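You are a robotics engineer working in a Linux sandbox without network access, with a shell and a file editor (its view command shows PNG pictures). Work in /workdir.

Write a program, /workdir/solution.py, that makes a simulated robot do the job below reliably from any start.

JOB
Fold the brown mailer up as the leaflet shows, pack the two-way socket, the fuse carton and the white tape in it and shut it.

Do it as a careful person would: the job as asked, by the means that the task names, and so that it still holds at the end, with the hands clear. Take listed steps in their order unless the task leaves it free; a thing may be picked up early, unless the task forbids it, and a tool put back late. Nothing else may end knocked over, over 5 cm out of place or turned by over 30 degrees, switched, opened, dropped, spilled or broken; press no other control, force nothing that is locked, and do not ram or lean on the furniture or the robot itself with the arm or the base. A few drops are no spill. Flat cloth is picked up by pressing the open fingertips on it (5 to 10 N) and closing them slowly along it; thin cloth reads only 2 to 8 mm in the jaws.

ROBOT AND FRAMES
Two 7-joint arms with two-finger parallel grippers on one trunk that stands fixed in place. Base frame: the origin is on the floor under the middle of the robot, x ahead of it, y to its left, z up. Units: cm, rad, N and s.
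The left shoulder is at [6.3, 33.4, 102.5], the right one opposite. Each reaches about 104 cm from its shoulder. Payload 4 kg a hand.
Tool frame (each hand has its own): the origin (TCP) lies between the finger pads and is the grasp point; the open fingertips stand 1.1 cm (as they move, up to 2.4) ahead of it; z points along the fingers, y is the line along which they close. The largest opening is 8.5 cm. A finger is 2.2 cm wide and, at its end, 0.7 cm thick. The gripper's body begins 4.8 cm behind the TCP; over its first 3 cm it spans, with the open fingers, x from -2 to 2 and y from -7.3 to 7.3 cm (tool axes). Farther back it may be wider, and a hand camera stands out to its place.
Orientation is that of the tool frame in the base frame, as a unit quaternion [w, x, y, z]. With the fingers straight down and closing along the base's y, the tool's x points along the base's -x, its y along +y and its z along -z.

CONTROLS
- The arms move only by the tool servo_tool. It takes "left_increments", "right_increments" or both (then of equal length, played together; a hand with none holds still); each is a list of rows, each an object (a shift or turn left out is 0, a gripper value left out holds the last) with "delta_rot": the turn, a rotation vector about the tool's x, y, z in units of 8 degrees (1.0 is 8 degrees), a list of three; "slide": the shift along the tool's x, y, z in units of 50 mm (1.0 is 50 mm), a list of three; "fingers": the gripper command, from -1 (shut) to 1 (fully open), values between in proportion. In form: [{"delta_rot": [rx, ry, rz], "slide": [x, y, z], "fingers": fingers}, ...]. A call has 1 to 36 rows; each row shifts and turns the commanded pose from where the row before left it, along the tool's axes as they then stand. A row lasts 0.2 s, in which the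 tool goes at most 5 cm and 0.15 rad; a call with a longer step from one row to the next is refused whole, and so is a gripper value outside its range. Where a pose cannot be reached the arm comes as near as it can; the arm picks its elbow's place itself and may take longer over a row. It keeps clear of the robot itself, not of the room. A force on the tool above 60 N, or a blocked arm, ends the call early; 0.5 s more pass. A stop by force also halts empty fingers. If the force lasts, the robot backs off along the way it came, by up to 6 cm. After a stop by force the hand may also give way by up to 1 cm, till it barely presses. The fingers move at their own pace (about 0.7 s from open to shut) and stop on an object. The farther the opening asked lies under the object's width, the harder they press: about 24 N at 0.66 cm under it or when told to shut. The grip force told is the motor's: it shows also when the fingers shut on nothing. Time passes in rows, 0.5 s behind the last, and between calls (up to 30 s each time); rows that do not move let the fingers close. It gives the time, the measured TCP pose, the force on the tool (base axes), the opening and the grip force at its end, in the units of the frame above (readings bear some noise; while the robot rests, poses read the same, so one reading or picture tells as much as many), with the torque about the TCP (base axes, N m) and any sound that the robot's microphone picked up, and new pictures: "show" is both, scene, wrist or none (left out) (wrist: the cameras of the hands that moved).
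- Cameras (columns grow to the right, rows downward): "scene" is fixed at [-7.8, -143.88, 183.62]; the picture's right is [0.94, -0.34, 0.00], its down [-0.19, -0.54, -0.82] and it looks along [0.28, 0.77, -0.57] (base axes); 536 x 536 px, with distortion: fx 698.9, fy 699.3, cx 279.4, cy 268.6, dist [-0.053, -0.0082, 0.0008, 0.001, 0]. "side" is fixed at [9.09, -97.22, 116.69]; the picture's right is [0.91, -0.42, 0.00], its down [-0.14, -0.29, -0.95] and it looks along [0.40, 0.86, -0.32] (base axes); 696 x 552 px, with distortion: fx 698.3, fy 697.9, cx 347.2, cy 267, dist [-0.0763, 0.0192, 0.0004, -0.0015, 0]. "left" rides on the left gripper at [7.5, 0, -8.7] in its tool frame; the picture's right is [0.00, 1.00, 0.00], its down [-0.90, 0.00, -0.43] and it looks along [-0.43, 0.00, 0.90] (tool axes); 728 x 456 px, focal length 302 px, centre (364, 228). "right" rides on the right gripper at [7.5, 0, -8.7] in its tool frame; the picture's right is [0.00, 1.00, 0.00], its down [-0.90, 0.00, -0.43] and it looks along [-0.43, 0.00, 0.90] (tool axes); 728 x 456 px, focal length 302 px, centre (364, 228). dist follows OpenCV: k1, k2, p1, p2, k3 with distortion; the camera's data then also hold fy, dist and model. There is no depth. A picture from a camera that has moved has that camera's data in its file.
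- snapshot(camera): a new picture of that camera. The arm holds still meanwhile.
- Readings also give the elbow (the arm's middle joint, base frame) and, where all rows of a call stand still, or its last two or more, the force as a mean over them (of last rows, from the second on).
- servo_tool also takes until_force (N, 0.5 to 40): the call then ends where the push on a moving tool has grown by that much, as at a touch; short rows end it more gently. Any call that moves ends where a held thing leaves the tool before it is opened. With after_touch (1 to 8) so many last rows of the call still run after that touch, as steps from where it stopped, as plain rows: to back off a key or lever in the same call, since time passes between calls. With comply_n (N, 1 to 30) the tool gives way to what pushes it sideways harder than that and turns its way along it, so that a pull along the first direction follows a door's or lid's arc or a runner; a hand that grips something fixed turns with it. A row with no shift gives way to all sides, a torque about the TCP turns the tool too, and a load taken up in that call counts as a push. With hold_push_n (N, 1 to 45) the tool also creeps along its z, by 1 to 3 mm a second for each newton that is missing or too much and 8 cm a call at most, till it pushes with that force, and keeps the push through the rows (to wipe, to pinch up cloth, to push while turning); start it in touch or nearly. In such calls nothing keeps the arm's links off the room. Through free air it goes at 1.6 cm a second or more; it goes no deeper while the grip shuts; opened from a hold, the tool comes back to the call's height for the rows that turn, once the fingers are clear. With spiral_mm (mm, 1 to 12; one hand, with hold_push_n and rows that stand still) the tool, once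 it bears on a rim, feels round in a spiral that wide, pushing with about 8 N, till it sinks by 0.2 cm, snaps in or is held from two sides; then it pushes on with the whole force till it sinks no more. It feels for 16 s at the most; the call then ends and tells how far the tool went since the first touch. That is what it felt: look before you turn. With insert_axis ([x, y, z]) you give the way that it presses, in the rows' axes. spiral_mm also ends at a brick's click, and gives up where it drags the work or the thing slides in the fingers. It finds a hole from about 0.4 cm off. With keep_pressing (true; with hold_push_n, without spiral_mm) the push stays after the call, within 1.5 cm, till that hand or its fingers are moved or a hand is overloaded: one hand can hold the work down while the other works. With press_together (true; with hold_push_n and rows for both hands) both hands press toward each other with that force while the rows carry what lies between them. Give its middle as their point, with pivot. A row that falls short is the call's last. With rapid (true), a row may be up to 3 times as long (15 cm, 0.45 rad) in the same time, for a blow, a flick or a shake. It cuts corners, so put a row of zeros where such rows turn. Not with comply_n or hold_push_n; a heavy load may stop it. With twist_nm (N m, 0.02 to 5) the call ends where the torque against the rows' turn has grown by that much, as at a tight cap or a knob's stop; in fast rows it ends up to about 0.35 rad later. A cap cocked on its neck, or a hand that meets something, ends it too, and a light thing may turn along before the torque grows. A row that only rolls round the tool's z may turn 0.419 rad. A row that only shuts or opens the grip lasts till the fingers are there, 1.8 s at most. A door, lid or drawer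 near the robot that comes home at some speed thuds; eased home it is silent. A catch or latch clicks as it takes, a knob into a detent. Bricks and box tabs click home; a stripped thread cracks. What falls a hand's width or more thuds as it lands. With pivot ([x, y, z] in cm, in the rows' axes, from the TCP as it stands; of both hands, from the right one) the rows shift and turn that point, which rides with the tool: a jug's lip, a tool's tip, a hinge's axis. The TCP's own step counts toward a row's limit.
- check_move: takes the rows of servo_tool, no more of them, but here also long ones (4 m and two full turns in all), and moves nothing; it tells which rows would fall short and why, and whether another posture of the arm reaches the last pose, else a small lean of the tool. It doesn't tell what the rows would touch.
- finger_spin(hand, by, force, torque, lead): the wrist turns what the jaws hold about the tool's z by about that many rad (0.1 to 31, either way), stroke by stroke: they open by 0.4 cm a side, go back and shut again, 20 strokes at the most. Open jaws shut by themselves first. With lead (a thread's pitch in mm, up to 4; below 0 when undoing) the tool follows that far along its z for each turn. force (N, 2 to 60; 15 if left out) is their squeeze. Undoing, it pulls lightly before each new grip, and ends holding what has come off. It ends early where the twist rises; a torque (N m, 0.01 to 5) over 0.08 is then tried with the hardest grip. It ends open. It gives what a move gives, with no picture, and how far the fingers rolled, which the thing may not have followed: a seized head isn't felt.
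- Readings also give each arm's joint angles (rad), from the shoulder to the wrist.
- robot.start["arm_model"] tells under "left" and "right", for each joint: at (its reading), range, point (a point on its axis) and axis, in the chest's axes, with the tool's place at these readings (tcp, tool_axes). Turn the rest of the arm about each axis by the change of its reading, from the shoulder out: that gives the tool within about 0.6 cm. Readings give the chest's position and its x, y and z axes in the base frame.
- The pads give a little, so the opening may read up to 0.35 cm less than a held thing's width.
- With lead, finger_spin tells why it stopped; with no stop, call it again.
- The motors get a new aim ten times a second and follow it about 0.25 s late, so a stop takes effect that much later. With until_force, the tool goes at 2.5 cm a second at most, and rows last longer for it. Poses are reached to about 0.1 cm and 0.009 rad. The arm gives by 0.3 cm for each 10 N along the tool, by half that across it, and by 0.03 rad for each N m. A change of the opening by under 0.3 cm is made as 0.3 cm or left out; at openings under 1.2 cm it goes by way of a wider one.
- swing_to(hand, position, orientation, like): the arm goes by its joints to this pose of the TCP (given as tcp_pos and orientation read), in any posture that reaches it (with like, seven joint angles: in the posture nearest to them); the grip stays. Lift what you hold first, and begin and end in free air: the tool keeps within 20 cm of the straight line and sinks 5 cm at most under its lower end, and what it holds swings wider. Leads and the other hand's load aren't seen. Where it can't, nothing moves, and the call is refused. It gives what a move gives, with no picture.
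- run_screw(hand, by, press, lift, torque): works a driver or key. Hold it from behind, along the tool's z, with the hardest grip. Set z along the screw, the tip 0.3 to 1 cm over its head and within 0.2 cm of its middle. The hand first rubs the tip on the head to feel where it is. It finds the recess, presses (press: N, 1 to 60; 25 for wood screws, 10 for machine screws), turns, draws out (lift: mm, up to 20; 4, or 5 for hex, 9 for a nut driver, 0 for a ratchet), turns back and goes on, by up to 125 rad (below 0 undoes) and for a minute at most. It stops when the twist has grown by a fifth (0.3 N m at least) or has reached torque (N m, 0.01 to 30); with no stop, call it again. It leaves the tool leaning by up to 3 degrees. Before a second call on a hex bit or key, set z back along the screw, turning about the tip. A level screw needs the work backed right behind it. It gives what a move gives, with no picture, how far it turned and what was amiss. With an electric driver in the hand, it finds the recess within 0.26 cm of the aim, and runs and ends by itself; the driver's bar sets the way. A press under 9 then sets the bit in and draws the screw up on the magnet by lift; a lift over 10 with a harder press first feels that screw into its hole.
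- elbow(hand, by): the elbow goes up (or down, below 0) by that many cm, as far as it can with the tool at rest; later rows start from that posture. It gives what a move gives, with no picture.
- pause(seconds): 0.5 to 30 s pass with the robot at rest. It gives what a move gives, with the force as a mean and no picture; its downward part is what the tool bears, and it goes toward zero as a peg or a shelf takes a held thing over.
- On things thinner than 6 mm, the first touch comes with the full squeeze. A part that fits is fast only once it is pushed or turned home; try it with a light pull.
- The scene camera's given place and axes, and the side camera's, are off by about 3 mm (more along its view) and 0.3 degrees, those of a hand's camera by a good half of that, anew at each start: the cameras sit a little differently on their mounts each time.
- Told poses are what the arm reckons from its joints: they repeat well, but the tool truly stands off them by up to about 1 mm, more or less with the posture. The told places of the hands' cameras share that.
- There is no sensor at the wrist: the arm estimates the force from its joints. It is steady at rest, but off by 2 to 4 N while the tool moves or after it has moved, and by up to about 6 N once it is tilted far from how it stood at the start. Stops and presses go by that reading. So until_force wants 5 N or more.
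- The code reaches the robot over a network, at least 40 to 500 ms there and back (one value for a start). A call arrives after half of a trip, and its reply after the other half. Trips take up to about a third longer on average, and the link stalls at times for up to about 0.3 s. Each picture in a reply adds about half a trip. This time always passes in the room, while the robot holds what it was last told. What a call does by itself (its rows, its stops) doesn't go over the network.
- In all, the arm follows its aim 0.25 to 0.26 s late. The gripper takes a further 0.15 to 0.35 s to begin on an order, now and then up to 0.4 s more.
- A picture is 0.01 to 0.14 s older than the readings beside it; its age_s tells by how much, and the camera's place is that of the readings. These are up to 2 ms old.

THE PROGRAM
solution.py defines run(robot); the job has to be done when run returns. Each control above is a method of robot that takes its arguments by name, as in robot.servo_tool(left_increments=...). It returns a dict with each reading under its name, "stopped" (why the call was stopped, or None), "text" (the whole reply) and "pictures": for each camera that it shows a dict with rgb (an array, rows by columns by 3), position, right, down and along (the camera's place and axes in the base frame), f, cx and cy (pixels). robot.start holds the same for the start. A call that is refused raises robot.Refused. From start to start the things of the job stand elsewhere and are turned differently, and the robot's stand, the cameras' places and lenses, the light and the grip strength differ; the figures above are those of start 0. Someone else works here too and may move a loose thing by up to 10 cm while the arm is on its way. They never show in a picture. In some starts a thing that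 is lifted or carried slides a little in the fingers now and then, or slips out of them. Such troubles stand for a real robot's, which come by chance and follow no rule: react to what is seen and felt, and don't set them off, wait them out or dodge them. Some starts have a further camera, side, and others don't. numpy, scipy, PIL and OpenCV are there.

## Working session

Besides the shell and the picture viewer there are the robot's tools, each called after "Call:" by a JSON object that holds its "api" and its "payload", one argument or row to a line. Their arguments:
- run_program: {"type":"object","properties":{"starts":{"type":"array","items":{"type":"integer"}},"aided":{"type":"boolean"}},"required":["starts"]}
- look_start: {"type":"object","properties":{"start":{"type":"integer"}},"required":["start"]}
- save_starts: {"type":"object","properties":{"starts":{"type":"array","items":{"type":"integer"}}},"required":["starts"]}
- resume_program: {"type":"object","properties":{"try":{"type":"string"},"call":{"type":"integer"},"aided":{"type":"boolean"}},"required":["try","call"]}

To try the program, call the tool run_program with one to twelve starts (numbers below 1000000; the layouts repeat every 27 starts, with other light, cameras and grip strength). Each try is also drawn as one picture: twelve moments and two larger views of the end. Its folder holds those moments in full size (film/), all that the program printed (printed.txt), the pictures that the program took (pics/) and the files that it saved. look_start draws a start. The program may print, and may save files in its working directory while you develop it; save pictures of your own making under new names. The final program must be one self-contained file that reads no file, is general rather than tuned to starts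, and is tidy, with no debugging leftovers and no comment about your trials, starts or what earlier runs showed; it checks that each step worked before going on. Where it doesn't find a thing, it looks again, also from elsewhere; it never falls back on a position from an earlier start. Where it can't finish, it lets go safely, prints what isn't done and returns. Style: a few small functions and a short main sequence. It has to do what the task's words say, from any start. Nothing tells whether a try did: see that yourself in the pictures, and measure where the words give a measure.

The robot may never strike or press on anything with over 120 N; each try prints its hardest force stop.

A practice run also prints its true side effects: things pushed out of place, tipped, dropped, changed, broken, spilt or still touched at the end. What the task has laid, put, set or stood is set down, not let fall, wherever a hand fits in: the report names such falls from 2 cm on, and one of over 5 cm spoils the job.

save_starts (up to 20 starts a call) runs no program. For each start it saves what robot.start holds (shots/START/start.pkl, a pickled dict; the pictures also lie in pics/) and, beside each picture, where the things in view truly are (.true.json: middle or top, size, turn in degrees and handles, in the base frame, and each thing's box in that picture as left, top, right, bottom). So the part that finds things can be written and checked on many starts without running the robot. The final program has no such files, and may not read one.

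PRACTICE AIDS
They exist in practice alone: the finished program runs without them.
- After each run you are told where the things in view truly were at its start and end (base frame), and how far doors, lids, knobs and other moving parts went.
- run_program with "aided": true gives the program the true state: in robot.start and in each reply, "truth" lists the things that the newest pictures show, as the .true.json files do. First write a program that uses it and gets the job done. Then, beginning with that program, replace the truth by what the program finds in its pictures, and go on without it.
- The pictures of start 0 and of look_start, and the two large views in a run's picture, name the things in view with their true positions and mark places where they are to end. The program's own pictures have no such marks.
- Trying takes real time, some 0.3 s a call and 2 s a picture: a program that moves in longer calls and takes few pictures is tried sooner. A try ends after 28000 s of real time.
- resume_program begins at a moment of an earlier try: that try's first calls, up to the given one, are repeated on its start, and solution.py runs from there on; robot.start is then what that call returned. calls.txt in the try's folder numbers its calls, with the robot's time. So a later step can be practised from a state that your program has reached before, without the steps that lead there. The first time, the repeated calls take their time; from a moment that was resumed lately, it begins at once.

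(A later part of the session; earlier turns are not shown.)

Call:
{"api": "run_program", "payload": {
  "starts": [100,101,102,103,104,105,106,107,108,109]
}}

```text
start 100: the program ran to its end; ended at 196 s after 100 calls; force stops 0; side effects: none; picture: runs/068_start100/film.png
truly, at the start (base frame, cm): brown mailer middle [56.3, 16.1, 72.2], turned 139.0 degrees; two-way socket middle [66.3, -10.6, 73.0], turned -123.0 degrees; brown mailer inside top [56.0, 15.8, 72.3], turned 139.0 degrees; fuse carton middle [67.6, -20.8, 72.9], turned 62.0 degrees; white tape middle [77.4, 39.9, 72.9], turned 52.0 degrees; brown mailer left lid wing middle [53.1, -4.3, 72.2], turned to -0.0 degrees (shut 90.0, open 0.0); brown mailer right outer wall middle [46.5, 24.6, 72.2], turned to 0.0 degrees (shut 90.0, open 0.0); brown mailer right wall top middle [43.9, 26.9, 72.2], turned to -0.0 degrees (shut 90.0, open 0.0); brown mailer right front ear middle [52.9, 30.5, 72.2], turned to -0.0 degrees (shut 90.0, open 0.0); brown mailer right inner wall middle [41.3, 29.2, 72.2], turned to -0.0 degrees (shut 90.0, open 0.0); brown mailer right back ear middle [41.5, 17.5, 72.2], turned to -0.0 degrees (shut 90.0, open 0.0); brown mailer left back ear middle [59.6, 1.7, 72.2], turned to -0.0 degrees (shut 90.0, open 0.0); brown mailer tuck flap middle [39.3, -3.3, 72.1], turned to 0.0 degrees (shut 90.0, open 0.0); brown mailer front wall middle [62.0, 22.7, 72.2], turned to -0.0 degrees (shut 90.0, open 0.0); brown mailer lid middle [44.8, 2.9, 72.2], turned to -0.0 degrees (shut 90.0, open 0.0); brown mailer back wall middle [50.5, 9.4, 72.2], turned to 0.0 degrees (shut 90.0, open 0.0)
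truly, at the end (base frame, cm): brown mailer middle [51.6, 10.3, 72.2], turned -180.0 degrees; two-way socket middle [66.4, 38.4, 73.0], turned -122.0 degrees; brown mailer inside top [51.6, 9.9, 72.3], turned -180.0 degrees; fuse carton middle [68.4, -23.6, 72.9], turned 62.0 degrees; white tape middle [70.4, 48.0, 72.9], turned 51.0 degrees
truly, parts that move: brown mailer left lid wing turns from 90 (shut) to 0 (open) degrees: -0 at the start, -0 to -0 on the way, 0 at the end; brown mailer right outer wall turns from 90 (shut) to 0 (open) degrees: 0 at the start, 0 to 0 on the way, -0 at the end; brown mailer right wall top turns from 90 (shut) to 0 (open) degrees: -0 at the start, -0 to -0 on the way, 0 at the end; brown mailer right front ear turns from 90 (shut) to 0 (open) degrees: -0 at the start, -0 to -0 on the way, 0 at the end; brown mailer right inner wall turns from 90 (shut) to 0 (open) degrees: -0 at the start, -0 to -0 on the way, 0 at the end; brown mailer right back ear turns from 90 (shut) to 0 (open) degrees: -0 at the start, -0 to -0 on the way, -0 at the end; brown mailer left back ear turns from 90 (shut) to 0 (open) degrees: -0 at the start, -0 to -0 on the way, 0 at the end; brown mailer tuck flap turns from 90 (shut) to 0 (open) degrees: 0 at the start, 0 to 0 on the way, 0 at the end
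Stopped: there is no room to fold the mailer. Not done: lay the blank out, fold the front wall, fold the back wall, fold the right ears, fold the left ears, square the walls up, fold the right wall, fold the left wall, place the box, pack the two-way socket, pack the fuse carton, pack the white tape, fold the tuck flap, fold the right wing, fold the left wing, shut the lid, draw the hands back.

start 101: the program ran to its end; ended at 1534 s after 522 calls; force stops 0; side effects: none; picture: runs/068_start101/film.png
truly, at the start (base frame, cm): brown mailer middle [49.0, 1.6, 72.2], turned -64.0 degrees; two-way socket middle [75.2, -24.4, 73.0], turned 80.0 degrees; brown mailer inside top [49.4, 1.8, 72.3], turned -64.0 degrees; fuse carton middle [42.1, -22.7, 72.9], turned 7.0 degrees; white tape middle [72.5, 25.7, 72.9], turned -62.0 degrees; brown mailer right inner wall middle [57.7, -16.3, 72.2], turned to -0.0 degrees (shut 90.0, open 0.0); brown mailer right wall top middle [56.2, -13.2, 72.2], turned to -0.0 degrees (shut 90.0, open 0.0); brown mailer right outer wall middle [54.7, -10.1, 72.2], turned to 0.0 degrees (shut 90.0, open 0.0); brown mailer right front ear middle [46.5, -13.0, 72.2], turned to -0.0 degrees (shut 90.0, open 0.0); brown mailer left back ear middle [51.6, 16.2, 72.2], turned to -0.0 degrees (shut 90.0, open 0.0); brown mailer left inner wall middle [40.3, 19.5, 72.2], turned to -0.0 degrees (shut 90.0, open 0.0); brown mailer left wall top middle [41.8, 16.4, 72.2], turned to -0.0 degrees (shut 90.0, open 0.0); brown mailer left outer wall middle [43.3, 13.3, 72.2], turned to 0.0 degrees (shut 90.0, open 0.0); brown mailer left lid wing middle [59.9, 19.1, 72.2], turned to -0.0 degrees (shut 90.0, open 0.0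); brown mailer right back ear middle [62.1, -5.4, 72.2], turned to -0.0 degrees (shut 90.0, open 0.0); brown mailer left front ear middle [36.0, 8.6, 72.2], turned to -0.0 degrees (shut 90.0, open 0.0)
truly, at the end (base frame, cm): brown mailer middle [53.0, -0.5, 72.1], turned -90.0 degrees; two-way socket middle [53.5, -6.4, 73.3], turned -180.0 degrees; brown mailer inside top [53.4, -0.5, 72.3], turned -90.0 degrees; fuse carton middle [53.7, 5.1, 73.2], turned -179.0 degrees; white tape middle [53.5, -0.6, 73.2], turned 114.0 degrees
truly, parts that move: brown mailer right inner wall turns from 90 (shut) to 0 (open) degrees: -0 at the start, -0 to 140 on the way, 87.5 at the end; brown mailer right wall top turns from 90 (shut) to 0 (open) degrees: -0 at the start, -0.6 to 93.9 on the way, 91.8 at the end; brown mailer right outer wall turns from 90 (shut) to 0 (open) degrees: 0 at the start, -0.1 to 90.5 on the way, 89.6 at the end; brown mailer right front ear turns from 90 (shut) to 0 (open) degrees: -0 at the start, -44.9 to 148.5 on the way, 89.5 at the end; brown mailer left back ear turns from 90 (shut) to 0 (open) degrees: -0 at the start, -46.5 to 147.4 on the way, 89.5 at the end; brown mailer left inner wall turns from 90 (shut) to 0 (open) degrees: -0 at the start, -0 to 139.6 on the way, 88.3 at the end; brown mailer left wall top turns from 90 (shut) to 0 (open) degrees: -0 at the start, -0 to 94 on the way, 91 at the end; brown mailer left outer wall turns from 90 (shut) to 0 (open) degrees: 0 at the start, 0 to 90.6 on the way, 89.6 at the end
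The mailer is folded, packed and shut.

start 102: the program ran to its end; ended at 1747 s after 578 calls; force stops 0; side effects: none; picture: runs/068_start102/film.png
truly, at the start (base frame, cm): brown mailer middle [50.9, 10.7, 72.2], turned 145.0 degrees; two-way socket middle [52.8, -27.1, 73.0], turned 77.0 degrees; brown mailer inside top [50.7, 10.4, 72.3], turned 145.0 degrees; fuse carton middle [73.3, -25.3, 72.9], turned -153.0 degrees; white tape middle [68.1, 29.2, 72.9], turned -15.0 degrees; brown mailer right front ear middle [46.1, 24.7, 72.2], turned to -0.0 degrees (shut 90.0, open 0.0); brown mailer right outer wall middle [40.2, 18.2, 72.2], turned to -0.0 degrees (shut 90.0, open 0.0); brown mailer front wall middle [55.9, 17.9, 72.2], turned to -0.0 degrees (shut 90.0, open 0.0); brown mailer right wall top middle [37.4, 20.2, 72.2], turned to -0.0 degrees (shut 90.0, open 0.0); brown mailer right inner wall middle [34.6, 22.1, 72.2], turned to -0.0 degrees (shut 90.0, open 0.0); brown mailer tuck flap middle [36.1, -10.3, 72.1], turned to 0.0 degrees (shut 90.0, open 0.0); brown mailer right back ear middle [36.1, 10.5, 72.2], turned to -0.0 degrees (shut 90.0, open 0.0); brown mailer left lid wing middle [49.9, -9.9, 72.2], turned to -0.0 degrees (shut 90.0, open 0.0); brown mailer lid middle [40.9, -3.6, 72.2], turned to 0.0 degrees (shut 90.0, open 0.0); brown mailer back wall middle [45.8, 3.5, 72.2], turned to -0.0 degrees (shut 90.0, open 0.0); brown mailer left front ear middle [65.7, 10.9, 72.2], turned to -0.0 degrees (shut 90.0, open 0.0)
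truly, at the end (base frame, cm): brown mailer middle [53.0, -0.2, 72.1], turned -90.0 degrees; two-way socket middle [53.5, -5.9, 73.3], turned -1.0 degrees; brown mailer inside top [53.4, -0.2, 72.3], turned -90.0 degrees; fuse carton middle [53.7, 5.4, 73.2], turned 1.0 degrees; white tape middle [53.8, 0.0, 73.2], turned 162.0 degrees
truly, parts that move: brown mailer right front ear turns from 90 (shut) to 0 (open) degrees: -0 at the start, -44.8 to 150.1 on the way, 89.5 at the end; brown mailer right outer wall turns from 90 (shut) to 0 (open) degrees: -0 at the start, -0.1 to 90.5 on the way, 89.6 at the end; brown mailer front wall turns from 90 (shut) to 0 (open) degrees: -0 at the start, -0 to 151 on the way, 89.7 at the end; brown mailer right wall top turns from 90 (shut) to 0 (open) degrees: -0 at the start, -0.6 to 92.3 on the way, 90.2 at the end; brown mailer right inner wall turns from 90 (shut) to 0 (open) degrees: -0 at the start, -0 to 138.2 on the way, 89.1 at the end; brown mailer tuck flap turns from 90 (shut) to 0 (open) degrees: 0 at the start, 0 to 119.2 on the way, 90.5 at the end; brown mailer right back ear turns from 90 (shut) to 0 (open) degrees: -0 at the start, -41.6 to 144.4 on the way, 89.5 at the end; brown mailer left lid wing turns from 90 (shut) to 0 (open) degrees: -0 at the start, -20.8 to 157.8 on the way, 94.1 at the end
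The mailer is folded, packed and shut.

start 103: the program ran to its end; ended at 1363 s after 501 calls; force stops 0; side effects: none; picture: runs/068_start103/film.png
truly, at the start (base frame, cm): brown mailer middle [43.3, -8.2, 72.1], turned -112.0 degrees; two-way socket middle [60.6, -19.7, 73.3], turned 62.0 degrees; brown mailer inside top [43.7, -8.3, 72.3], turned -112.0 degrees; fuse carton middle [71.9, -31.7, 72.9], turned -5.0 degrees; white tape middle [61.6, 15.4, 72.9], turned 137.0 degrees; brown mailer right lid wing middle [55.3, -25.0, 72.1], turned to 0.0 degrees (shut 90.0, open 0.0); brown mailer left inner wall middle [50.8, 10.3, 72.1], turned to -0.0 degrees (shut 90.0, open 0.0); brown mailer right back ear middle [46.8, -22.5, 72.1], turned to 0.0 degrees (shut 90.0, open 0.0); brown mailer left wall top middle [49.5, 7.1, 72.1], turned to -0.0 degrees (shut 90.0, open 0.0); brown mailer left outer wall middle [48.2, 3.9, 72.1], turned to -0.0 degrees (shut 90.0, open 0.0); brown mailer lid middle [59.5, -14.7, 72.1], turned to -0.0 degrees (shut 90.0, open 0.0); brown mailer left back ear middle [55.8, -0.3, 72.1], turned to 0.0 degrees (shut 90.0, open 0.0); brown mailer tuck flap middle [67.1, -17.8, 72.1], turned to 0.0 degrees (shut 90.0, open 0.0); brown mailer left front ear middle [39.8, 6.2, 72.2], turned to -0.0 degrees (shut 90.0, open 0.0); brown mailer back wall middle [51.5, -11.5, 72.1], turned to -0.0 degrees (shut 90.0, open 0.0); brown mailer right wall top middle [37.1, -23.4, 72.1], turned to 0.0 degrees (shut 90.0, open 0.0)
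truly, at the end (base frame, cm): brown mailer middle [52.9, -0.6, 72.1], turned -90.0 degrees; two-way socket middle [53.5, -6.4, 73.3], turned -1.0 degrees; brown mailer inside top [53.3, -0.6, 72.3], turned -90.0 degrees; fuse carton middle [53.3, 5.3, 73.2], turned -180.0 degrees; white tape middle [53.3, -0.6, 73.2], turned -38.0 degrees; red plug shell middle [64.9, 57.9, 74.2], turned -90.0 degrees
truly, parts that move: brown mailer right lid wing turns from 90 (shut) to 0 (open) degrees: 0 at the start, 0 to 156.6 on the way, 91.5 at the end; brown mailer left inner wall turns from 90 (shut) to 0 (open) degrees: -0 at the start, -0 to 133.3 on the way, 88.2 at the end; brown mailer right back ear turns from 90 (shut) to 0 (open) degrees: 0 at the start, -45.3 to 143 on the way, 89.5 at the end; brown mailer left wall top turns from 90 (shut) to 0 (open) degrees: -0 at the start, -0 to 94.1 on the way, 91.1 at the end; brown mailer left outer wall turns from 90 (shut) to 0 (open) degrees: -0 at the start, -0 to 90.5 on the way, 89.6 at the end; brown mailer lid turns from 90 (shut) to 0 (open) degrees: -0 at the start, -29.5 to 90.7 on the way, 90.6 at the end; brown mailer left back ear turns from 90 (shut) to 0 (open) degrees: 0 at the start, -45.3 to 144.9 on the way, 89.5 at the end; brown mailer tuck flap turns from 90 (shut) to 0 (open) degrees: 0 at the start, 0 to 120.4 on the way, 89 at the end
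The mailer is folded, packed and shut.

start 104: the program ran to its end; ended at 1375 s after 520 calls; force stops 0; side effects: none; picture: runs/068_start104/film.png
truly, at the start (base frame, cm): brown mailer middle [45.9, 3.8, 72.2], turned -131.0 degrees; two-way socket middle [48.7, -26.1, 73.0], turned -8.0 degrees; brown mailer inside top [46.2, 3.5, 72.3], turned -131.0 degrees; fuse carton middle [59.1, -26.4, 72.9], turned 39.0 degrees; white tape middle [58.3, 29.2, 72.9], turned 149.0 degrees; brown mailer left front ear middle [47.3, 18.5, 72.2], turned to -0.0 degrees (shut 90.0, open 0.0); brown mailer right lid wing middle [51.8, -16.0, 72.2], turned to -0.0 degrees (shut 90.0, open 0.0); brown mailer left outer wall middle [54.5, 13.5, 72.2], turned to 0.0 degrees (shut 90.0, open 0.0); brown mailer left wall top middle [56.8, 16.2, 72.2], turned to -0.0 degrees (shut 90.0, open 0.0); brown mailer left inner wall middle [59.0, 18.7, 72.2], turned to -0.0 degrees (shut 90.0, open 0.0); brown mailer tuck flap middle [65.2, -13.2, 72.1], turned to 0.0 degrees (shut 90.0, open 0.0); brown mailer front wall middle [39.3, 9.6, 72.2], turned to -0.0 degrees (shut 90.0, open 0.0); brown mailer left back ear middle [60.3, 7.1, 72.2], turned to -0.0 degrees (shut 90.0, open 0.0); brown mailer lid middle [59.0, -7.7, 72.2], turned to -0.0 degrees (shut 90.0, open 0.0); brown mailer right back ear middle [44.5, -11.0, 72.2], turned to -0.0 degrees (shut 90.0, open 0.0); brown mailer back wall middle [52.5, -2.0, 72.2], turned to 0.0 degrees (shut 90.0, open 0.0)
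truly, at the end (base frame, cm): brown mailer middle [52.9, 0.0, 72.1], turned -90.0 degrees; two-way socket middle [53.8, -5.8, 73.3], turned 180.0 degrees; brown mailer inside top [53.3, 0.0, 72.3], turned -90.0 degrees; fuse carton middle [53.6, 5.7, 73.2], turned -179.0 degrees; white tape middle [53.8, 0.0, 73.2], turned -27.0 degrees; red plug shell middle [54.8, 62.9, 74.2], turned -90.0 degrees; yellow plug shell middle [62.1, 62.9, 74.2], turned -70.0 degrees; green plug shell middle [54.8, 70.2, 74.2], turned -50.0 degrees
truly, parts that move: brown mailer left front ear turns from 90 (shut) to 0 (open) degrees: -0 at the start, -44.1 to 146.8 on the way, 89.5 at the end; brown mailer right lid wing turns from 90 (shut) to 0 (open) degrees: -0 at the start, -0 to 156.6 on the way, 91.8 at the end; brown mailer left outer wall turns from 90 (shut) to 0 (open) degrees: 0 at the start, 0 to 90.6 on the way, 89.6 at the end; brown mailer left wall top turns from 90 (shut) to 0 (open) degrees: -0 at the start, -0 to 91.2 on the way, 88 at the end; brown mailer left inner wall turns from 90 (shut) to 0 (open) degrees: -0 at the start, -0 to 139.8 on the way, 91.3 at the end; brown mailer tuck flap turns from 90 (shut) to 0 (open) degrees: 0 at the start, -0.4 to 121.6 on the way, 90.6 at the end; brown mailer front wall turns from 90 (shut) to 0 (open) degrees: -0 at the start, -0 to 150.9 on the way, 89.3 at the end; brown mailer left back ear turns from 90 (shut) to 0 (open) degrees: -0 at the start, -42.6 to 142.3 on the way, 89.5 at the end
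The mailer is folded, packed and shut.

start 105: the program ran to its end; ended at 1427 s after 502 calls; force stops 0; side effects: none; picture: runs/068_start105/film.png
truly, at the start (base frame, cm): brown mailer middle [52.9, -4.5, 72.2], turned -47.0 degrees; two-way socket middle [69.8, -31.8, 73.0], turned 53.0 degrees; brown mailer inside top [53.2, -4.3, 72.3], turned -47.0 degrees; fuse carton middle [49.4, -30.5, 72.9], turned 111.0 degrees; white tape middle [56.7, 24.9, 72.9], turned -97.0 degrees; brown mailer left lid wing middle [58.0, 15.5, 72.2], turned to -0.0 degrees (shut 90.0, open 0.0); brown mailer left back ear middle [51.0, 10.1, 72.2], turned to -0.0 degrees (shut 90.0, open 0.0); brown mailer right front ear middle [54.9, -19.2, 72.2], turned to -0.0 degrees (shut 90.0, open 0.0); brown mailer left wall top middle [41.6, 7.4, 72.2], turned to -0.0 degrees (shut 90.0, open 0.0); brown mailer left outer wall middle [44.0, 4.9, 72.2], turned to 0.0 degrees (shut 90.0, open 0.0); brown mailer left inner wall middle [39.2, 9.9, 72.2], turned to -0.0 degrees (shut 90.0, open 0.0); brown mailer lid middle [65.6, 7.5, 72.2], turned to -0.0 degrees (shut 90.0, open 0.0); brown mailer back wall middle [59.3, 1.5, 72.2], turned to 0.0 degrees (shut 90.0, open 0.0); brown mailer front wall middle [46.6, -10.6, 72.2], turned to -0.0 degrees (shut 90.0, open 0.0); brown mailer tuck flap middle [71.6, 13.2, 72.1], turned to 0.0 degrees (shut 90.0, open 0.0); brown mailer right outer wall middle [61.9, -14.0, 72.2], turned to 0.0 degrees (shut 90.0, open 0.0)
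truly, at the end (base frame, cm): brown mailer middle [53.1, -0.8, 72.1], turned -90.0 degrees; two-way socket middle [53.8, -6.9, 73.3], turned 1.0 degrees; brown mailer inside top [53.5, -0.8, 72.3], turned -90.0 degrees; fuse carton middle [53.5, 4.9, 73.2], turned 1.0 degrees; white tape middle [53.4, -1.0, 73.2], turned 89.0 degrees; red plug shell middle [64.8, 57.9, 74.2], turned -90.0 degrees
truly, parts that move: brown mailer left lid wing turns from 90 (shut) to 0 (open) degrees: -0 at the start, -21.1 to 155.9 on the way, 93 at the end; brown mailer left back ear turns from 90 (shut) to 0 (open) degrees: -0 at the start, -43.4 to 146.5 on the way, 89.5 at the end; brown mailer right front ear turns from 90 (shut) to 0 (open) degrees: -0 at the start, -38.3 to 147.7 on the way, 89.5 at the end; brown mailer left wall top turns from 90 (shut) to 0 (open) degrees: -0 at the start, -0 to 90.2 on the way, 87.2 at the end; brown mailer left outer wall turns from 90 (shut) to 0 (open) degrees: 0 at the start, 0 to 90.5 on the way, 89.6 at the end; brown mailer left inner wall turns from 90 (shut) to 0 (open) degrees: -0 at the start, -0 to 135.1 on the way, 92.1 at the end; brown mailer lid turns from 90 (shut) to 0 (open) degrees: -0 at the start, -29.6 to 89.2 on the way, 89.1 at the end; brown mailer back wall turns from 90 (shut) to 0 (open) degrees: 0 at the start, 0 to 151.9 on the way, 91 at the end
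The mailer is folded, packed and shut.

start 106: the program ran to its end; ended at 1425 s after 500 calls; force stops 0; side effects: none; picture: runs/068_start106/film.png
truly, at the start (base frame, cm): brown mailer middle [37.2, 3.7, 72.1], turned -62.0 degrees; two-way socket middle [65.1, -32.5, 73.0], turned 41.0 degrees; brown mailer inside top [37.6, 3.9, 72.3], turned -62.0 degrees; fuse carton middle [62.4, -18.5, 72.9], turned 82.0 degrees; white tape middle [58.3, 31.0, 72.9], turned 99.0 degrees; brown mailer lid middle [52.6, 11.9, 72.1], turned to -0.0 degrees (shut 90.0, open 0.0); brown mailer tuck flap middle [59.9, 15.8, 72.1], turned to -0.0 degrees (shut 90.0, open 0.0); brown mailer left lid wing middle [47.5, 21.7, 72.1], turned to 0.0 degrees (shut 90.0, open 0.0); brown mailer back wall middle [45.0, 7.9, 72.1], turned to -0.0 degrees (shut 90.0, open 0.0); brown mailer left back ear middle [39.2, 18.4, 72.1], turned to 0.0 degrees (shut 90.0, open 0.0); brown mailer right lid wing middle [57.8, 2.2, 72.1], turned to 0.0 degrees (shut 90.0, open 0.0); brown mailer right back ear middle [50.5, -2.8, 72.1], turned to 0.0 degrees (shut 90.0, open 0.0); brown mailer right inner wall middle [46.6, -13.9, 72.1], turned to 0.0 degrees (shut 90.0, open 0.0); brown mailer left outer wall middle [31.1, 15.2, 72.1], turned to -0.0 degrees (shut 90.0, open 0.0); brown mailer right wall top middle [45.0, -10.8, 72.1], turned to 0.0 degrees (shut 90.0, open 0.0); brown mailer left wall top middle [29.5, 18.3, 72.1], turned to 0.0 degrees (shut 90.0, open 0.0)
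truly, at the end (base frame, cm): brown mailer middle [53.0, -0.1, 72.1], turned -90.0 degrees; two-way socket middle [53.6, -5.9, 73.3], turned -180.0 degrees; brown mailer inside top [53.4, -0.1, 72.3], turned -90.0 degrees; fuse carton middle [53.4, 5.6, 73.2], turned 1.0 degrees; white tape middle [53.6, -0.1, 73.2], turned -83.0 degrees; red plug shell middle [59.9, 57.9, 74.2], turned -90.0 degrees; green plug shell middle [59.9, 65.1, 74.2], turned -50.0 degrees; yellow plug shell middle [67.1, 57.9, 74.2], turned -70.0 degrees
truly, parts that move: brown mailer lid turns from 90 (shut) to 0 (open) degrees: -0 at the start, -32.3 to 89.2 on the way, 89.2 at the end; brown mailer tuck flap turns from 90 (shut) to 0 (open) degrees: -0 at the start, -0.6 to 120.3 on the way, 90.4 at the end; brown mailer left lid wing turns from 90 (shut) to 0 (open) degrees: 0 at the start, -20.7 to 156.2 on the way, 93.2 at the end; brown mailer back wall turns from 90 (shut) to 0 (open) degrees: -0 at the start, -0 to 152.3 on the way, 91 at the end; brown mailer left back ear turns from 90 (shut) to 0 (open) degrees: 0 at the start, -45 to 145.5 on the way, 89.5 at the end; brown mailer right lid wing turns from 90 (shut) to 0 (open) degrees: 0 at the start, 0 to 156.7 on the way, 92 at the end; brown mailer right back ear turns from 90 (shut) to 0 (open) degrees: 0 at the start, -45 to 144.2 on the way, 89.5 at the end; brown mailer right inner wall turns from 90 (shut) to 0 (open) degrees: 0 at the start, 0 to 140.2 on the way, 88.5 at the end
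The mailer is folded, packed and shut.

start 107: the program ran to its end; ended at 1370 s after 501 calls; force stops 0; side effects: none; picture: runs/068_start107/film.png
truly, at the start (base frame, cm): brown mailer middle [38.5, -7.9, 72.1], turned -83.0 degrees; two-way socket middle [51.6, -28.4, 73.0], turned -84.0 degrees; brown mailer inside top [38.9, -7.9, 72.3], turned -83.0 degrees; fuse carton middle [59.5, -33.6, 72.9], turned 129.0 degrees; white tape middle [63.9, 10.7, 72.9], turned -151.0 degrees; brown mailer left back ear middle [45.8, 5.0, 72.1], turned to 0.0 degrees (shut 90.0, open 0.0); brown mailer left outer wall middle [37.0, 5.0, 72.1], turned to -0.0 degrees (shut 90.0, open 0.0); brown mailer left wall top middle [36.6, 8.5, 72.1], turned to 0.0 degrees (shut 90.0, open 0.0); brown mailer left lid wing middle [54.6, 5.1, 72.1], turned to 0.0 degrees (shut 90.0, open 0.0); brown mailer left inner wall middle [36.2, 11.9, 72.1], turned to 0.0 degrees (shut 90.0, open 0.0); brown mailer back wall middle [47.3, -6.9, 72.1], turned to -0.0 degrees (shut 90.0, open 0.0); brown mailer lid middle [55.9, -5.9, 72.1], turned to -0.0 degrees (shut 90.0, open 0.0); brown mailer left front ear middle [28.6, 3.0, 72.1], turned to -0.0 degrees (shut 90.0, open 0.0); brown mailer tuck flap middle [64.1, -4.9, 72.1], turned to -0.0 degrees (shut 90.0, open 0.0); brown mailer front wall middle [29.8, -8.9, 72.1], turned to 0.0 degrees (shut 90.0, open 0.0); brown mailer right inner wall middle [40.8, -27.7, 72.1], turned to 0.0 degrees (shut 90.0, open 0.0)
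truly, at the end (base frame, cm): brown mailer middle [53.0, -0.8, 72.1], turned -90.0 degrees; two-way socket middle [53.7, -7.0, 73.3], turned -180.0 degrees; brown mailer inside top [53.4, -0.8, 72.3], turned -90.0 degrees; fuse carton middle [53.6, 4.5, 73.2], turned -178.0 degrees; white tape middle [53.3, -1.0, 73.2], turned 34.0 degrees; red plug shell middle [59.9, 47.9, 74.2], turned -90.0 degrees; green plug shell middle [59.9, 55.1, 74.2], turned -50.0 degrees; yellow plug shell middle [67.1, 47.9, 74.2], turned -70.0 degrees; blue plug shell middle [67.1, 55.1, 74.2], turned -30.0 degrees
truly, parts that move: brown mailer left back ear turns from 90 (shut) to 0 (open) degrees: 0 at the start, -41.7 to 146.3 on the way, 89.5 at the end; brown mailer left outer wall turns from 90 (shut) to 0 (open) degrees: -0 at the start, -0 to 90.5 on the way, 89.6 at the end; brown mailer left wall top turns from 90 (shut) to 0 (open) degrees: 0 at the start, 0 to 93.9 on the way, 90.8 at the end; brown mailer left lid wing turns from 90 (shut) to 0 (open) degrees: 0 at the start, -21 to 156.9 on the way, 93.5 at the end; brown mailer left inner wall turns from 90 (shut) to 0 (open) degrees: 0 at the start, 0 to 139.1 on the way, 88.5 at the end; brown mailer back wall turns from 90 (shut) to 0 (open) degrees: -0 at the start, -0 to 151.4 on the way, 91 at the end; brown mailer lid turns from 90 (shut) to 0 (open) degrees: -0 at the start, -27.8 to 89.4 on the way, 89.4 at the end; brown mailer left front ear turns from 90 (shut) to 0 (open) degrees: -0 at the start, -33.9 to 149.1 on the way, 89.5 at the end
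The mailer is folded, packed and shut.

start 108: the program ran to its end; ended at 1416 s after 499 calls; force stops 0; side effects: none; picture: runs/068_start108/film.png
truly, at the start (base frame, cm): brown mailer middle [31.0, -16.2, 72.1], turned -93.0 degrees; two-way socket middle [53.8, -25.4, 73.3], turned -116.0 degrees; brown mailer inside top [31.4, -16.2, 72.3], turned -93.0 degrees; fuse carton middle [64.7, -31.6, 72.9], turned 77.0 degrees; white tape middle [44.8, 14.1, 72.9], turned -154.0 degrees; brown mailer left wall top middle [32.0, 0.3, 72.2], turned to -0.0 degrees (shut 90.0, open 0.0); brown mailer left back ear middle [40.4, -4.7, 72.2], turned to 0.0 degrees (shut 90.0, open 0.0); brown mailer left inner wall middle [32.2, 3.7, 72.2], turned to -0.0 degrees (shut 90.0, open 0.0); brown mailer left outer wall middle [31.8, -3.2, 72.2], turned to -0.0 degrees (shut 90.0, open 0.0); brown mailer left lid wing middle [49.1, -6.2, 72.1], turned to 0.0 degrees (shut 90.0, open 0.0); brown mailer right lid wing middle [47.9, -28.2, 72.1], turned to 0.0 degrees (shut 90.0, open 0.0); brown mailer left front ear middle [23.1, -3.7, 72.2], turned to -0.0 degrees (shut 90.0, open 0.0); brown mailer back wall middle [39.8, -16.7, 72.1], turned to -0.0 degrees (shut 90.0, open 0.0); brown mailer lid middle [48.5, -17.2, 72.1], turned to -0.0 degrees (shut 90.0, open 0.0); brown mailer right back ear middle [39.0, -28.6, 72.1], turned to 0.0 degrees (shut 90.0, open 0.0); brown mailer front wall middle [22.3, -15.7, 72.1], turned to 0.0 degrees (shut 90.0, open 0.0)
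truly, at the end (base frame, cm): brown mailer middle [53.0, -0.3, 72.1], turned -90.0 degrees; two-way socket middle [54.1, -6.3, 73.3], turned 0.0 degrees; brown mailer inside top [53.4, -0.3, 72.3], turned -90.0 degrees; fuse carton middle [53.7, 5.3, 73.2], turned 1.0 degrees; white tape middle [53.7, -0.4, 73.2], turned 37.0 degrees
truly, parts that move: brown mailer left wall top turns from 90 (shut) to 0 (open) degrees: -0 at the start, -0 to 94.1 on the way, 90.7 at the end; brown mailer left back ear turns from 90 (shut) to 0 (open) degrees: 0 at the start, -45 to 148.5 on the way, 89.5 at the end; brown mailer left inner wall turns from 90 (shut) to 0 (open) degrees: -0 at the start, -0 to 133.7 on the way, 88.6 at the end; brown mailer left outer wall turns from 90 (shut) to 0 (open) degrees: -0 at the start, -0 to 90.5 on the way, 89.6 at the end; brown mailer left lid wing turns from 90 (shut) to 0 (open) degrees: 0 at the start, -21.1 to 156.3 on the way, 93.2 at the end; brown mailer right lid wing turns from 90 (shut) to 0 (open) degrees: 0 at the start, 0 to 156 on the way, 91.3 at the end; brown mailer left front ear turns from 90 (shut) to 0 (open) degrees: -0 at the start, -42.8 to 146.1 on the way, 89.5 at the end; brown mailer back wall turns from 90 (shut) to 0 (open) degrees: -0 at the start, -0 to 152.3 on the way, 91.1 at the end
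The mailer is folded, packed and shut.

start 109: the program ran to its end; ended at 1398 s after 509 calls; force stops 0; side effects: none; picture: runs/068_start109/film.png
truly, at the start (base frame, cm): brown mailer middle [47.3, 12.0, 72.2], turned -94.0 degrees; two-way socket middle [40.6, -16.3, 73.0], turned 0.0 degrees; brown mailer inside top [47.7, 12.0, 72.3], turned -94.0 degrees; fuse carton middle [57.7, -16.9, 72.9], turned 133.0 degrees; white tape middle [58.2, 37.5, 72.9], turned 35.0 degrees; brown mailer right inner wall middle [46.0, -7.8, 72.2], turned to -0.0 degrees (shut 90.0, open 0.0); brown mailer left outer wall middle [48.1, 25.0, 72.2], turned to 0.0 degrees (shut 90.0, open 0.0); brown mailer left wall top middle [48.3, 28.5, 72.2], turned to -0.0 degrees (shut 90.0, open 0.0); brown mailer left inner wall middle [48.5, 31.9, 72.2], turned to -0.0 degrees (shut 90.0, open 0.0); brown mailer right wall top middle [46.3, -4.4, 72.2], turned to -0.0 degrees (shut 90.0, open 0.0); brown mailer left front ear middle [39.4, 24.5, 72.2], turned to -0.0 degrees (shut 90.0, open 0.0); brown mailer left back ear middle [56.7, 23.5, 72.2], turned to -0.0 degrees (shut 90.0, open 0.0); brown mailer right outer wall middle [46.5, -0.9, 72.2], turned to 0.0 degrees (shut 90.0, open 0.0); brown mailer right back ear middle [55.2, -0.5, 72.2], turned to -0.0 degrees (shut 90.0, open 0.0); brown mailer front wall middle [38.5, 12.6, 72.2], turned to -0.0 degrees (shut 90.0, open 0.0); brown mailer back wall middle [56.1, 11.5, 72.2], turned to 0.0 degrees (shut 90.0, open 0.0)
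truly, at the end (base frame, cm): brown mailer middle [53.0, -0.4, 72.1], turned -90.0 degrees; two-way socket middle [53.1, -6.4, 73.3], turned 180.0 degrees; brown mailer inside top [53.4, -0.4, 72.3], turned -90.0 degrees; fuse carton middle [53.4, 5.4, 73.2], turned 1.0 degrees; white tape middle [53.3, -0.4, 73.2], turned -148.0 degrees
truly, parts that move: brown mailer right inner wall turns from 90 (shut) to 0 (open) degrees: -0 at the start, -0 to 136.3 on the way, 88.8 at the end; brown mailer left outer wall turns from 90 (shut) to 0 (open) degrees: 0 at the start, 0 to 90.5 on the way, 89.6 at the end; brown mailer left wall top turns from 90 (shut) to 0 (open) degrees: -0 at the start, -0 to 91.8 on the way, 88.8 at the end; brown mailer left inner wall turns from 90 (shut) to 0 (open) degrees: -0 at the start, -0 to 138.4 on the way, 90.5 at the end; brown mailer right wall top turns from 90 (shut) to 0 (open) degrees: -0 at the start, -0.6 to 92.5 on the way, 90.5 at the end; brown mailer left front ear turns from 90 (shut) to 0 (open) degrees: -0 at the start, -40 to 149.8 on the way, 89.5 at the end; brown mailer left back ear turns from 90 (shut) to 0 (open) degrees: -0 at the start, -42.3 to 145.8 on the way, 89.5 at the end; brown mailer right outer wall turns from 90 (shut) to 0 (open) degrees: 0 at the start, 0 to 90.5 on the way, 89.6 at the end
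The mailer is folded, packed and shut.
```

```bash
cd /workdir; cp solution.py /tmp/solution_068.py; cp -r dev /tmp/dev_ctx10a; ls; ls runs | tail -15; ls runs/068_start100; cat runs/068_start100/printed.txt; cat runs/068_start100/calls.txt | tail -40
```

```text
__pycache__
dev
pics
runs
shots
solution.py
start0
063_start40
064_start31
065_start0
066_start31
067_start31
068_start100
068_start101
068_start102
068_start103
068_start104
068_start105
068_start106
068_start107
068_start108
068_start109
calls.txt
film
film.png
pics
printed.txt
solution.py
Stopped: there is no room to fold the mailer. Not done: lay the blank out, fold the front wall, fold the back wall, fold the right ears, fold the left ears, square the walls up, fold the right wall, fold the left wall, place the box, pack the two-way socket, pack the fuse carton, pack the white tape, fold the tuck flap, fold the right wing, fold the left wing, shut the lid, draw the hands back.
61 124.4 s servo_tool
62 126.5 s servo_tool
63 127.8 s servo_tool
64 130.5 s servo_tool
65 132.6 s servo_tool
66 134.8 s servo_tool
67 136.1 s servo_tool
68 137.9 s servo_tool
69 141.1 s servo_tool
70 143.5 s servo_tool
71 143.7 s snapshot
72 144.0 s snapshot
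73 145.6 s servo_tool
74 145.7 s snapshot
75 146.0 s snapshot
76 148.4 s servo_tool
77 149.4 s swing_to
78 150.4 s swing_to
79 157.0 s servo_tool
80 157.1 s snapshot
81 157.4 s snapshot
82 159.2 s servo_tool
83 160.5 s servo_tool
84 167.6 s servo_tool
85 168.6 s servo_tool
86 170.1 s servo_tool
87 174.3 s servo_tool
88 175.9 s swing_to
89 177.6 s swing_to
90 179.8 s servo_tool
91 180.0 s snapshot
92 180.3 s snapshot
93 182.0 s servo_tool
94 182.2 s snapshot
95 182.4 s snapshot
96 185.0 s servo_tool
97 186.0 s swing_to
98 187.1 s swing_to
99 193.5 s servo_tool
100 195.9 s servo_tool
```

```bash
cd /workdir; cat dev/p5_lay.py
```

```text
# ---------------------------------------------------------------- making room

FOLD_X, PIVOT_V = 44, 4.2
UPRIGHT_REACH, FULL_REACH = 69.5, 85
GRIP_Z, CARRY = {SOCKET: 0.65, CARTON: 0.65, TAPE: 0.95}, 2.7
HAND_ROOM = [(-25.5, 25.5, -13, 13), (-30.3, 30.3, -5, 4.5), (-33, 0, 13, 29), (0, 10, -19, 0), (-18, 18, 0, 29)]


def rectangle(u0, u1, v0, v1):
    return vec((u0, v0, 0), (u1, v0, 0), (u1, v1, 0), (u0, v1, 0))


def radius_of(name):
    return np.hypot(*SIZES[name][:2]) / 2 * (0.75 if name == TAPE else 1)


class Scene:
    """The blank, the items, the table's top and the room that other things leave on it."""

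    def __init__(self, views):
        grid = WORKPLACE
        self.blank = find_blank(views)
        if not self.blank:
            raise Failed("the flat mailer is not in sight")
        covered = grid.distance(grid.cover(outlines(self.blank, {}))) < 1.5
        bare = np.max([cv2.blur(view.on(view.table, grid, 0), (3, 3)) for view in views], 0) > 0.5
        bare = grid.distance(grid.distance(~bare) > 1) < 1.1
        labels = cv2.connectedComponents(np.uint8(bare | covered))[1]
        bare &= labels == grid.at(labels, self.blank.origin)
        hull = cv2.convexHull(np.c_[grid.x[bare], grid.y[bare]].astype(np.float32))[:, 0]
        self.inside = grid.distance(np.pad(~grid.cover([hull])[1:-1, 1:-1], 1, constant_values=True))
        self.near_edge = grid.x[(self.inside > 0) & (np.abs(grid.y) < 10)].min()
        self.items = {name: find_item(views, name, allowed=self.inside > 0) for name in SIZES}
        for name, item in self.items.items():
            if not item:
                raise Failed(f"the {name} is not in sight")
            covered |= grid.away(item.origin) < 5.5
        others = (self.inside > 1.2) & ~bare & ~covered
        self.room = grid.distance(others & (cv2.blur(np.float32(others), (3, 3)) > 0.7))


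def read_scene(job):
    for spread in SPREADS:
        try:
            return Scene(survey(job, spread))
        except Failed as error:
            trouble = error
    raise trouble


def swept(frames):
    return WORKPLACE.cover([frame.points(folded(name, {})) for frame in frames for name in PANELS])


def plan_way(scene):
    """The frames through which the blank slides to a place where it can be folded, lid away from the robot."""
    start = scene.blank
    turn, least = wrap(-90 - start.yaw), min(0.8, scene.room[swept([start])].min())
    # The finger that lifts the front wall must come down either well on the table or well off it.
    places = scene.near_edge + np.r_[7.4, 8, 13.5:max(FOLD_X + 3 - scene.near_edge, 0):0.5]
    for x in sorted(places, key=lambda x: abs(x - FOLD_X)):
        if scene.room[swept([Frame(x, 0, TABLE, -90)])].min() < 1.5:
            continue
        goal = vec(x + PIVOT_V, 0, TABLE)
        for bulge in (0, 3, 6, 9):
            way = []
            for k in np.linspace(0, 1, 16 + int(abs(turn) / 4)):
                pivot = goal + (1 - k) ** 2 * (start.points((0, PIVOT_V, 0)) - goal)
                about = Frame(pivot[0] - bulge * sin(180 * k), *pivot[1:], -90 - (1 - k) * turn)
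                way.append(Frame(*about.points((0, -PIVOT_V, 0)), about.yaw))
            if scene.room[swept(way)].min() >= least:
                return way
    raise Failed("there is no room to fold the mailer")


def in_box(job, item):
    return job.walled() and np.all(np.abs(job.box.local(item.origin)[:2]) < (SIDE_U, WALL_V))


def hover_in_box(job, side, name, item):
    """A hand over an item that lies in the box, closing about along the box."""
    turn = 0 if name == TAPE else wrap(item.yaw - job.box.yaw - 90, 180)
    opening = SIZES[name][1 if abs(turn) <= 45 else 0] + (0.6 if name == TAPE else 1.2)
    return pose(*item.origin[:2], TABLE + 9, (0, 0), job.box.yaw + 90 + 180 * side + wrap(turn, 90), opening)


def hover_pose(job, side, name, item, also):
    """A hand over an item, its camera on the side with more room. Far off, it leans about its closing line."""
    def camera_room(heading):
        camera = item.origin[:2] + 8 * vec(cos(heading), sin(heading))
        return min(WORKPLACE.at(job.room, camera), camera[0] - 15, 12) - abs(heading - bearing) / 90
    far, bearing = job.arms.from_shoulder(side, item.origin)
    yaw, opening = bearing if name == TAPE else item.yaw, SIZES[name][1] + 2.4
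    if far > UPRIGHT_REACH and abs(wrap(yaw - bearing, 180)) > 45:
        yaw, opening = yaw + 90, 8.5
    bearings = vec(bearing, *[job.arms.from_shoulder(side, point)[1] for point in also])
    headings = [bearing + wrap(yaw + half - bearing) for half in (0, 180)]
    heading = max((h for h in headings if np.abs(h - bearings).max() < 155), key=camera_room)
    lean = max(far - UPRIGHT_REACH, 0) / -0.6 / cos(heading - bearing) * vec(cos(heading), sin(heading))
    return pose(*item.origin[:2], TABLE + 9, lean, heading, opening)


def corner_way(start, goal, z):
    """From above one place to above another, keeping near the robot, clear of what stands at the back."""
    far, near = (start, goal) if start[0] > goal[0] else (goal, start)
    return [vec(*start[:2], z, *start[3:]), vec(near[0], far[1], z, *near[3:]), vec(*goal[:2], z, *goal[3:])]


def pick(job, side, name, also=()):
    """Takes an item off the table after a close look. False if it is not there or not held."""
    arms = job.arms
    for _ in range(4):
        item = job.items[name]
        hover = hover_in_box(job, side, name, item) if in_box(job, item) else hover_pose(job, side, name, item, also)
        if np.linalg.norm(arms.told[side][:2] - hover[:2]) > 12 or abs(arms.told[side][5] - hover[5]) > 30:
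            arms.go(side, *corner_way(arms.told[side], hover, TABLE + 16))
        arms.go(side, hover)
        seen = find_item([job.view(side)], name, Grid(hover[:2] - 16, hover[:2] + 16, 0.25))
        if not seen or arms.from_shoulder(side, seen.origin)[0] > FULL_REACH:
            return False
        job.items[name], turn = seen, 0 if name == TAPE else wrap(seen.yaw - item.yaw, 180)
        if np.linalg.norm(seen.origin - item.origin) > 1.2 or abs(turn) > 10:
            continue
        height = max(GRIP_Z[name], 0.15 + 1.1 * sin(np.hypot(*hover[3:5])))
        grip = pose(*seen.origin[:2], TABLE + height, hover[3:5], hover[5] + turn, hover[6])
        arms.go(side, shifted(grip, dz=2.8))
        if arms.go(side, grip, step=0.5, until_force=9):
            arms.go(side, *[shifted(grip, opening=0)] * 4)
            lifted = shifted(grip, dz=CARRY, opening=0)
            if arms.reading(side, "width") > 1.2 and arms.go(side, lifted, step=1, carrying=True):
                return True
        arms.go(side, *[shifted(arms.told[side], opening=hover[6])] * 4)
    return False


def find_spot(job, scene, name, keep_out):
    """A hand, and a place out of the way to which it can take the item."""
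    grid, item = WORKPLACE, scene.items[name]
    margins = [keep_out - radius_of(name) - 0.7, scene.room - 7, scene.inside - 2.5, grid.x - 27]
    margins += [grid.away(other.origin) - 9 for other in scene.items.values() if other is not item]
    sides = sorted(HANDS, key=lambda side: job.arms.from_shoulder(side, item.origin)[0])
    for side in sides:
        far = grid.away(job.arms.kinematics[side].points[1])
        margin = np.min(margins + [67 - far, far - 28], 0)
        if job.arms.from_shoulder(side, item.origin)[0] < FULL_REACH and margin.max() > 0:
            cell = np.unravel_index(np.argmax(np.minimum(margin, 0.8) - grid.away(item.origin) / 1e3), far.shape)
            return side, vec(grid.x[cell], grid.y[cell])
    on_the_blank = [scene.blank.points((0, v, 0))[:2] for v in (0, 9, 18)]
    return sides[0], min(on_the_blank, key=lambda p: abs(p[0] - 40) + abs(p[1]))


def move_item(job, scene, name, keep_out):
    side, spot = find_spot(job, scene, name, keep_out)
    with trying(job):
        if pick(job, side, name, [spot]):
            held = job.arms.told[side]
            goal = vec(*spot, held[2] - CARRY, *held[3:])
            if job.arms.go(side, *corner_way(held, goal, held[2]), step=2, carrying=True):
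                set_down(job, side, goal, 1.6)
    job.arms.go(side, shifted(job.arms.told[side], dz=8, opening=6))
    job.arms.go(side, *corner_way(job.arms.told[side], pose(38, -46 * side, 0, heading=0), TABLE + 20))


def in_corner(frame, corner, side, z=-0.25, gap=0):
    """The shut fingertips in a corner between a side wall and an ear."""
    along, across = abs(sin(frame.yaw)), abs(cos(frame.yaw))
    u, v = 14.75 + 1.1 * along + 0.65 * across + gap, 5.8 + 1.1 * across + 0.65 * along + gap
    return pose(*frame.points((side * corner[0] * u, side * corner[1] * v, z)), heading=-90 * side)


def choose_corner(arms, way):
    """The two opposite corners by which the hands take the blank farthest, and that part of the way."""
    def usable(corner):
        tips = np.array([[in_corner(frame, corner, side)[:2] for side in HANDS] for frame in way])
        slants = np.abs(np.degrees(np.arctan2(*((tips[:, 0] - tips[:, 1]) * (1, -1)).T)))
        reach = [max(arms.from_shoulder(side, tip)[0] for side, tip in zip(HANDS, both)) for both in tips]
        return np.argmin([*(slants < 72) & np.less(reach, UPRIGHT_REACH + 2), False]), -slants.max()
    corner = max([(1, 1), (1, -1), (-1, 1), (-1, -1)], key=usable)
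    return corner, way[:usable(corner)[0]]


def slide_blank(job, way):
    """Pushes the blank along its way with a fingertip in each of two opposite corners."""
    def tips(frames, *place):
        return {side: [in_corner(frame, corner, side, *place) for frame in frames] for side in HANDS}
    corner, way = choose_corner(job.arms, way)
    if len(way) < 2:
        raise Failed("the blank is out of reach")
    job.arms.move(tips(way[:1], 13, 1))
    start, _ = fit_mailer([job.view(side) for side in HANDS], way[0], {})
    if np.linalg.norm(start.origin - way[0].origin) > 1.5 or abs(start.yaw - way[0].yaw) > 4:
        return
    job.arms.move(tips([start], 1.2, 1))
    job.arms.move(tips([start], -0.25, 1), step=0.5)
    job.arms.move(tips([start, *way[1:]]), step=0.8)
    job.arms.move(tips(way[-1:], 0.3, 1))
    job.arms.move(tips(way[-1:], 8, 1), step=2)
    job.box = way[-1]


def lay_out(job):
    """Takes the items out of the way and slides the blank to where it is folded."""
    arms = job.arms
    arms.move({side: [pose(*arms.told[side][:2], 110, heading=arms.told[side][5])] for side in HANDS})
    for side in sorted(HANDS, key=lambda side: abs(arms.told[side][1])):
        arms.swing(side, pose(48, -24 * side, 110, heading=0))
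    for _ in range(16):
        scene = read_scene(job)
        job.room, job.top, job.items, way = scene.room, scene.inside > 0, scene.items, plan_way(scene)
        keep_out = WORKPLACE.distance(swept(way) | WORKPLACE.cover([way[-1].points(rectangle(*r)) for r in HAND_ROOM]))
        in_the_way = [name for name, item in scene.items.items()
                      if WORKPLACE.at(keep_out, item.origin) < radius_of(name)
                      or min(arms.from_shoulder(side, item.origin)[0] for side in HANDS) > UPRIGHT_REACH - 0.5]
        if in_the_way:
            move_item(job, scene, in_the_way[0], keep_out)
        elif job.box and np.linalg.norm(scene.blank.origin - job.box.origin) < 1 and job.box.yaw == -90 \
                and abs(wrap(scene.blank.yaw + 90)) < 2.5:
            job.box = scene.blank
            return
        else:
            with trying(job):
                slide_blank(job, way)
            stand_by(job)
    raise Failed("the mailer could not be laid out")
```

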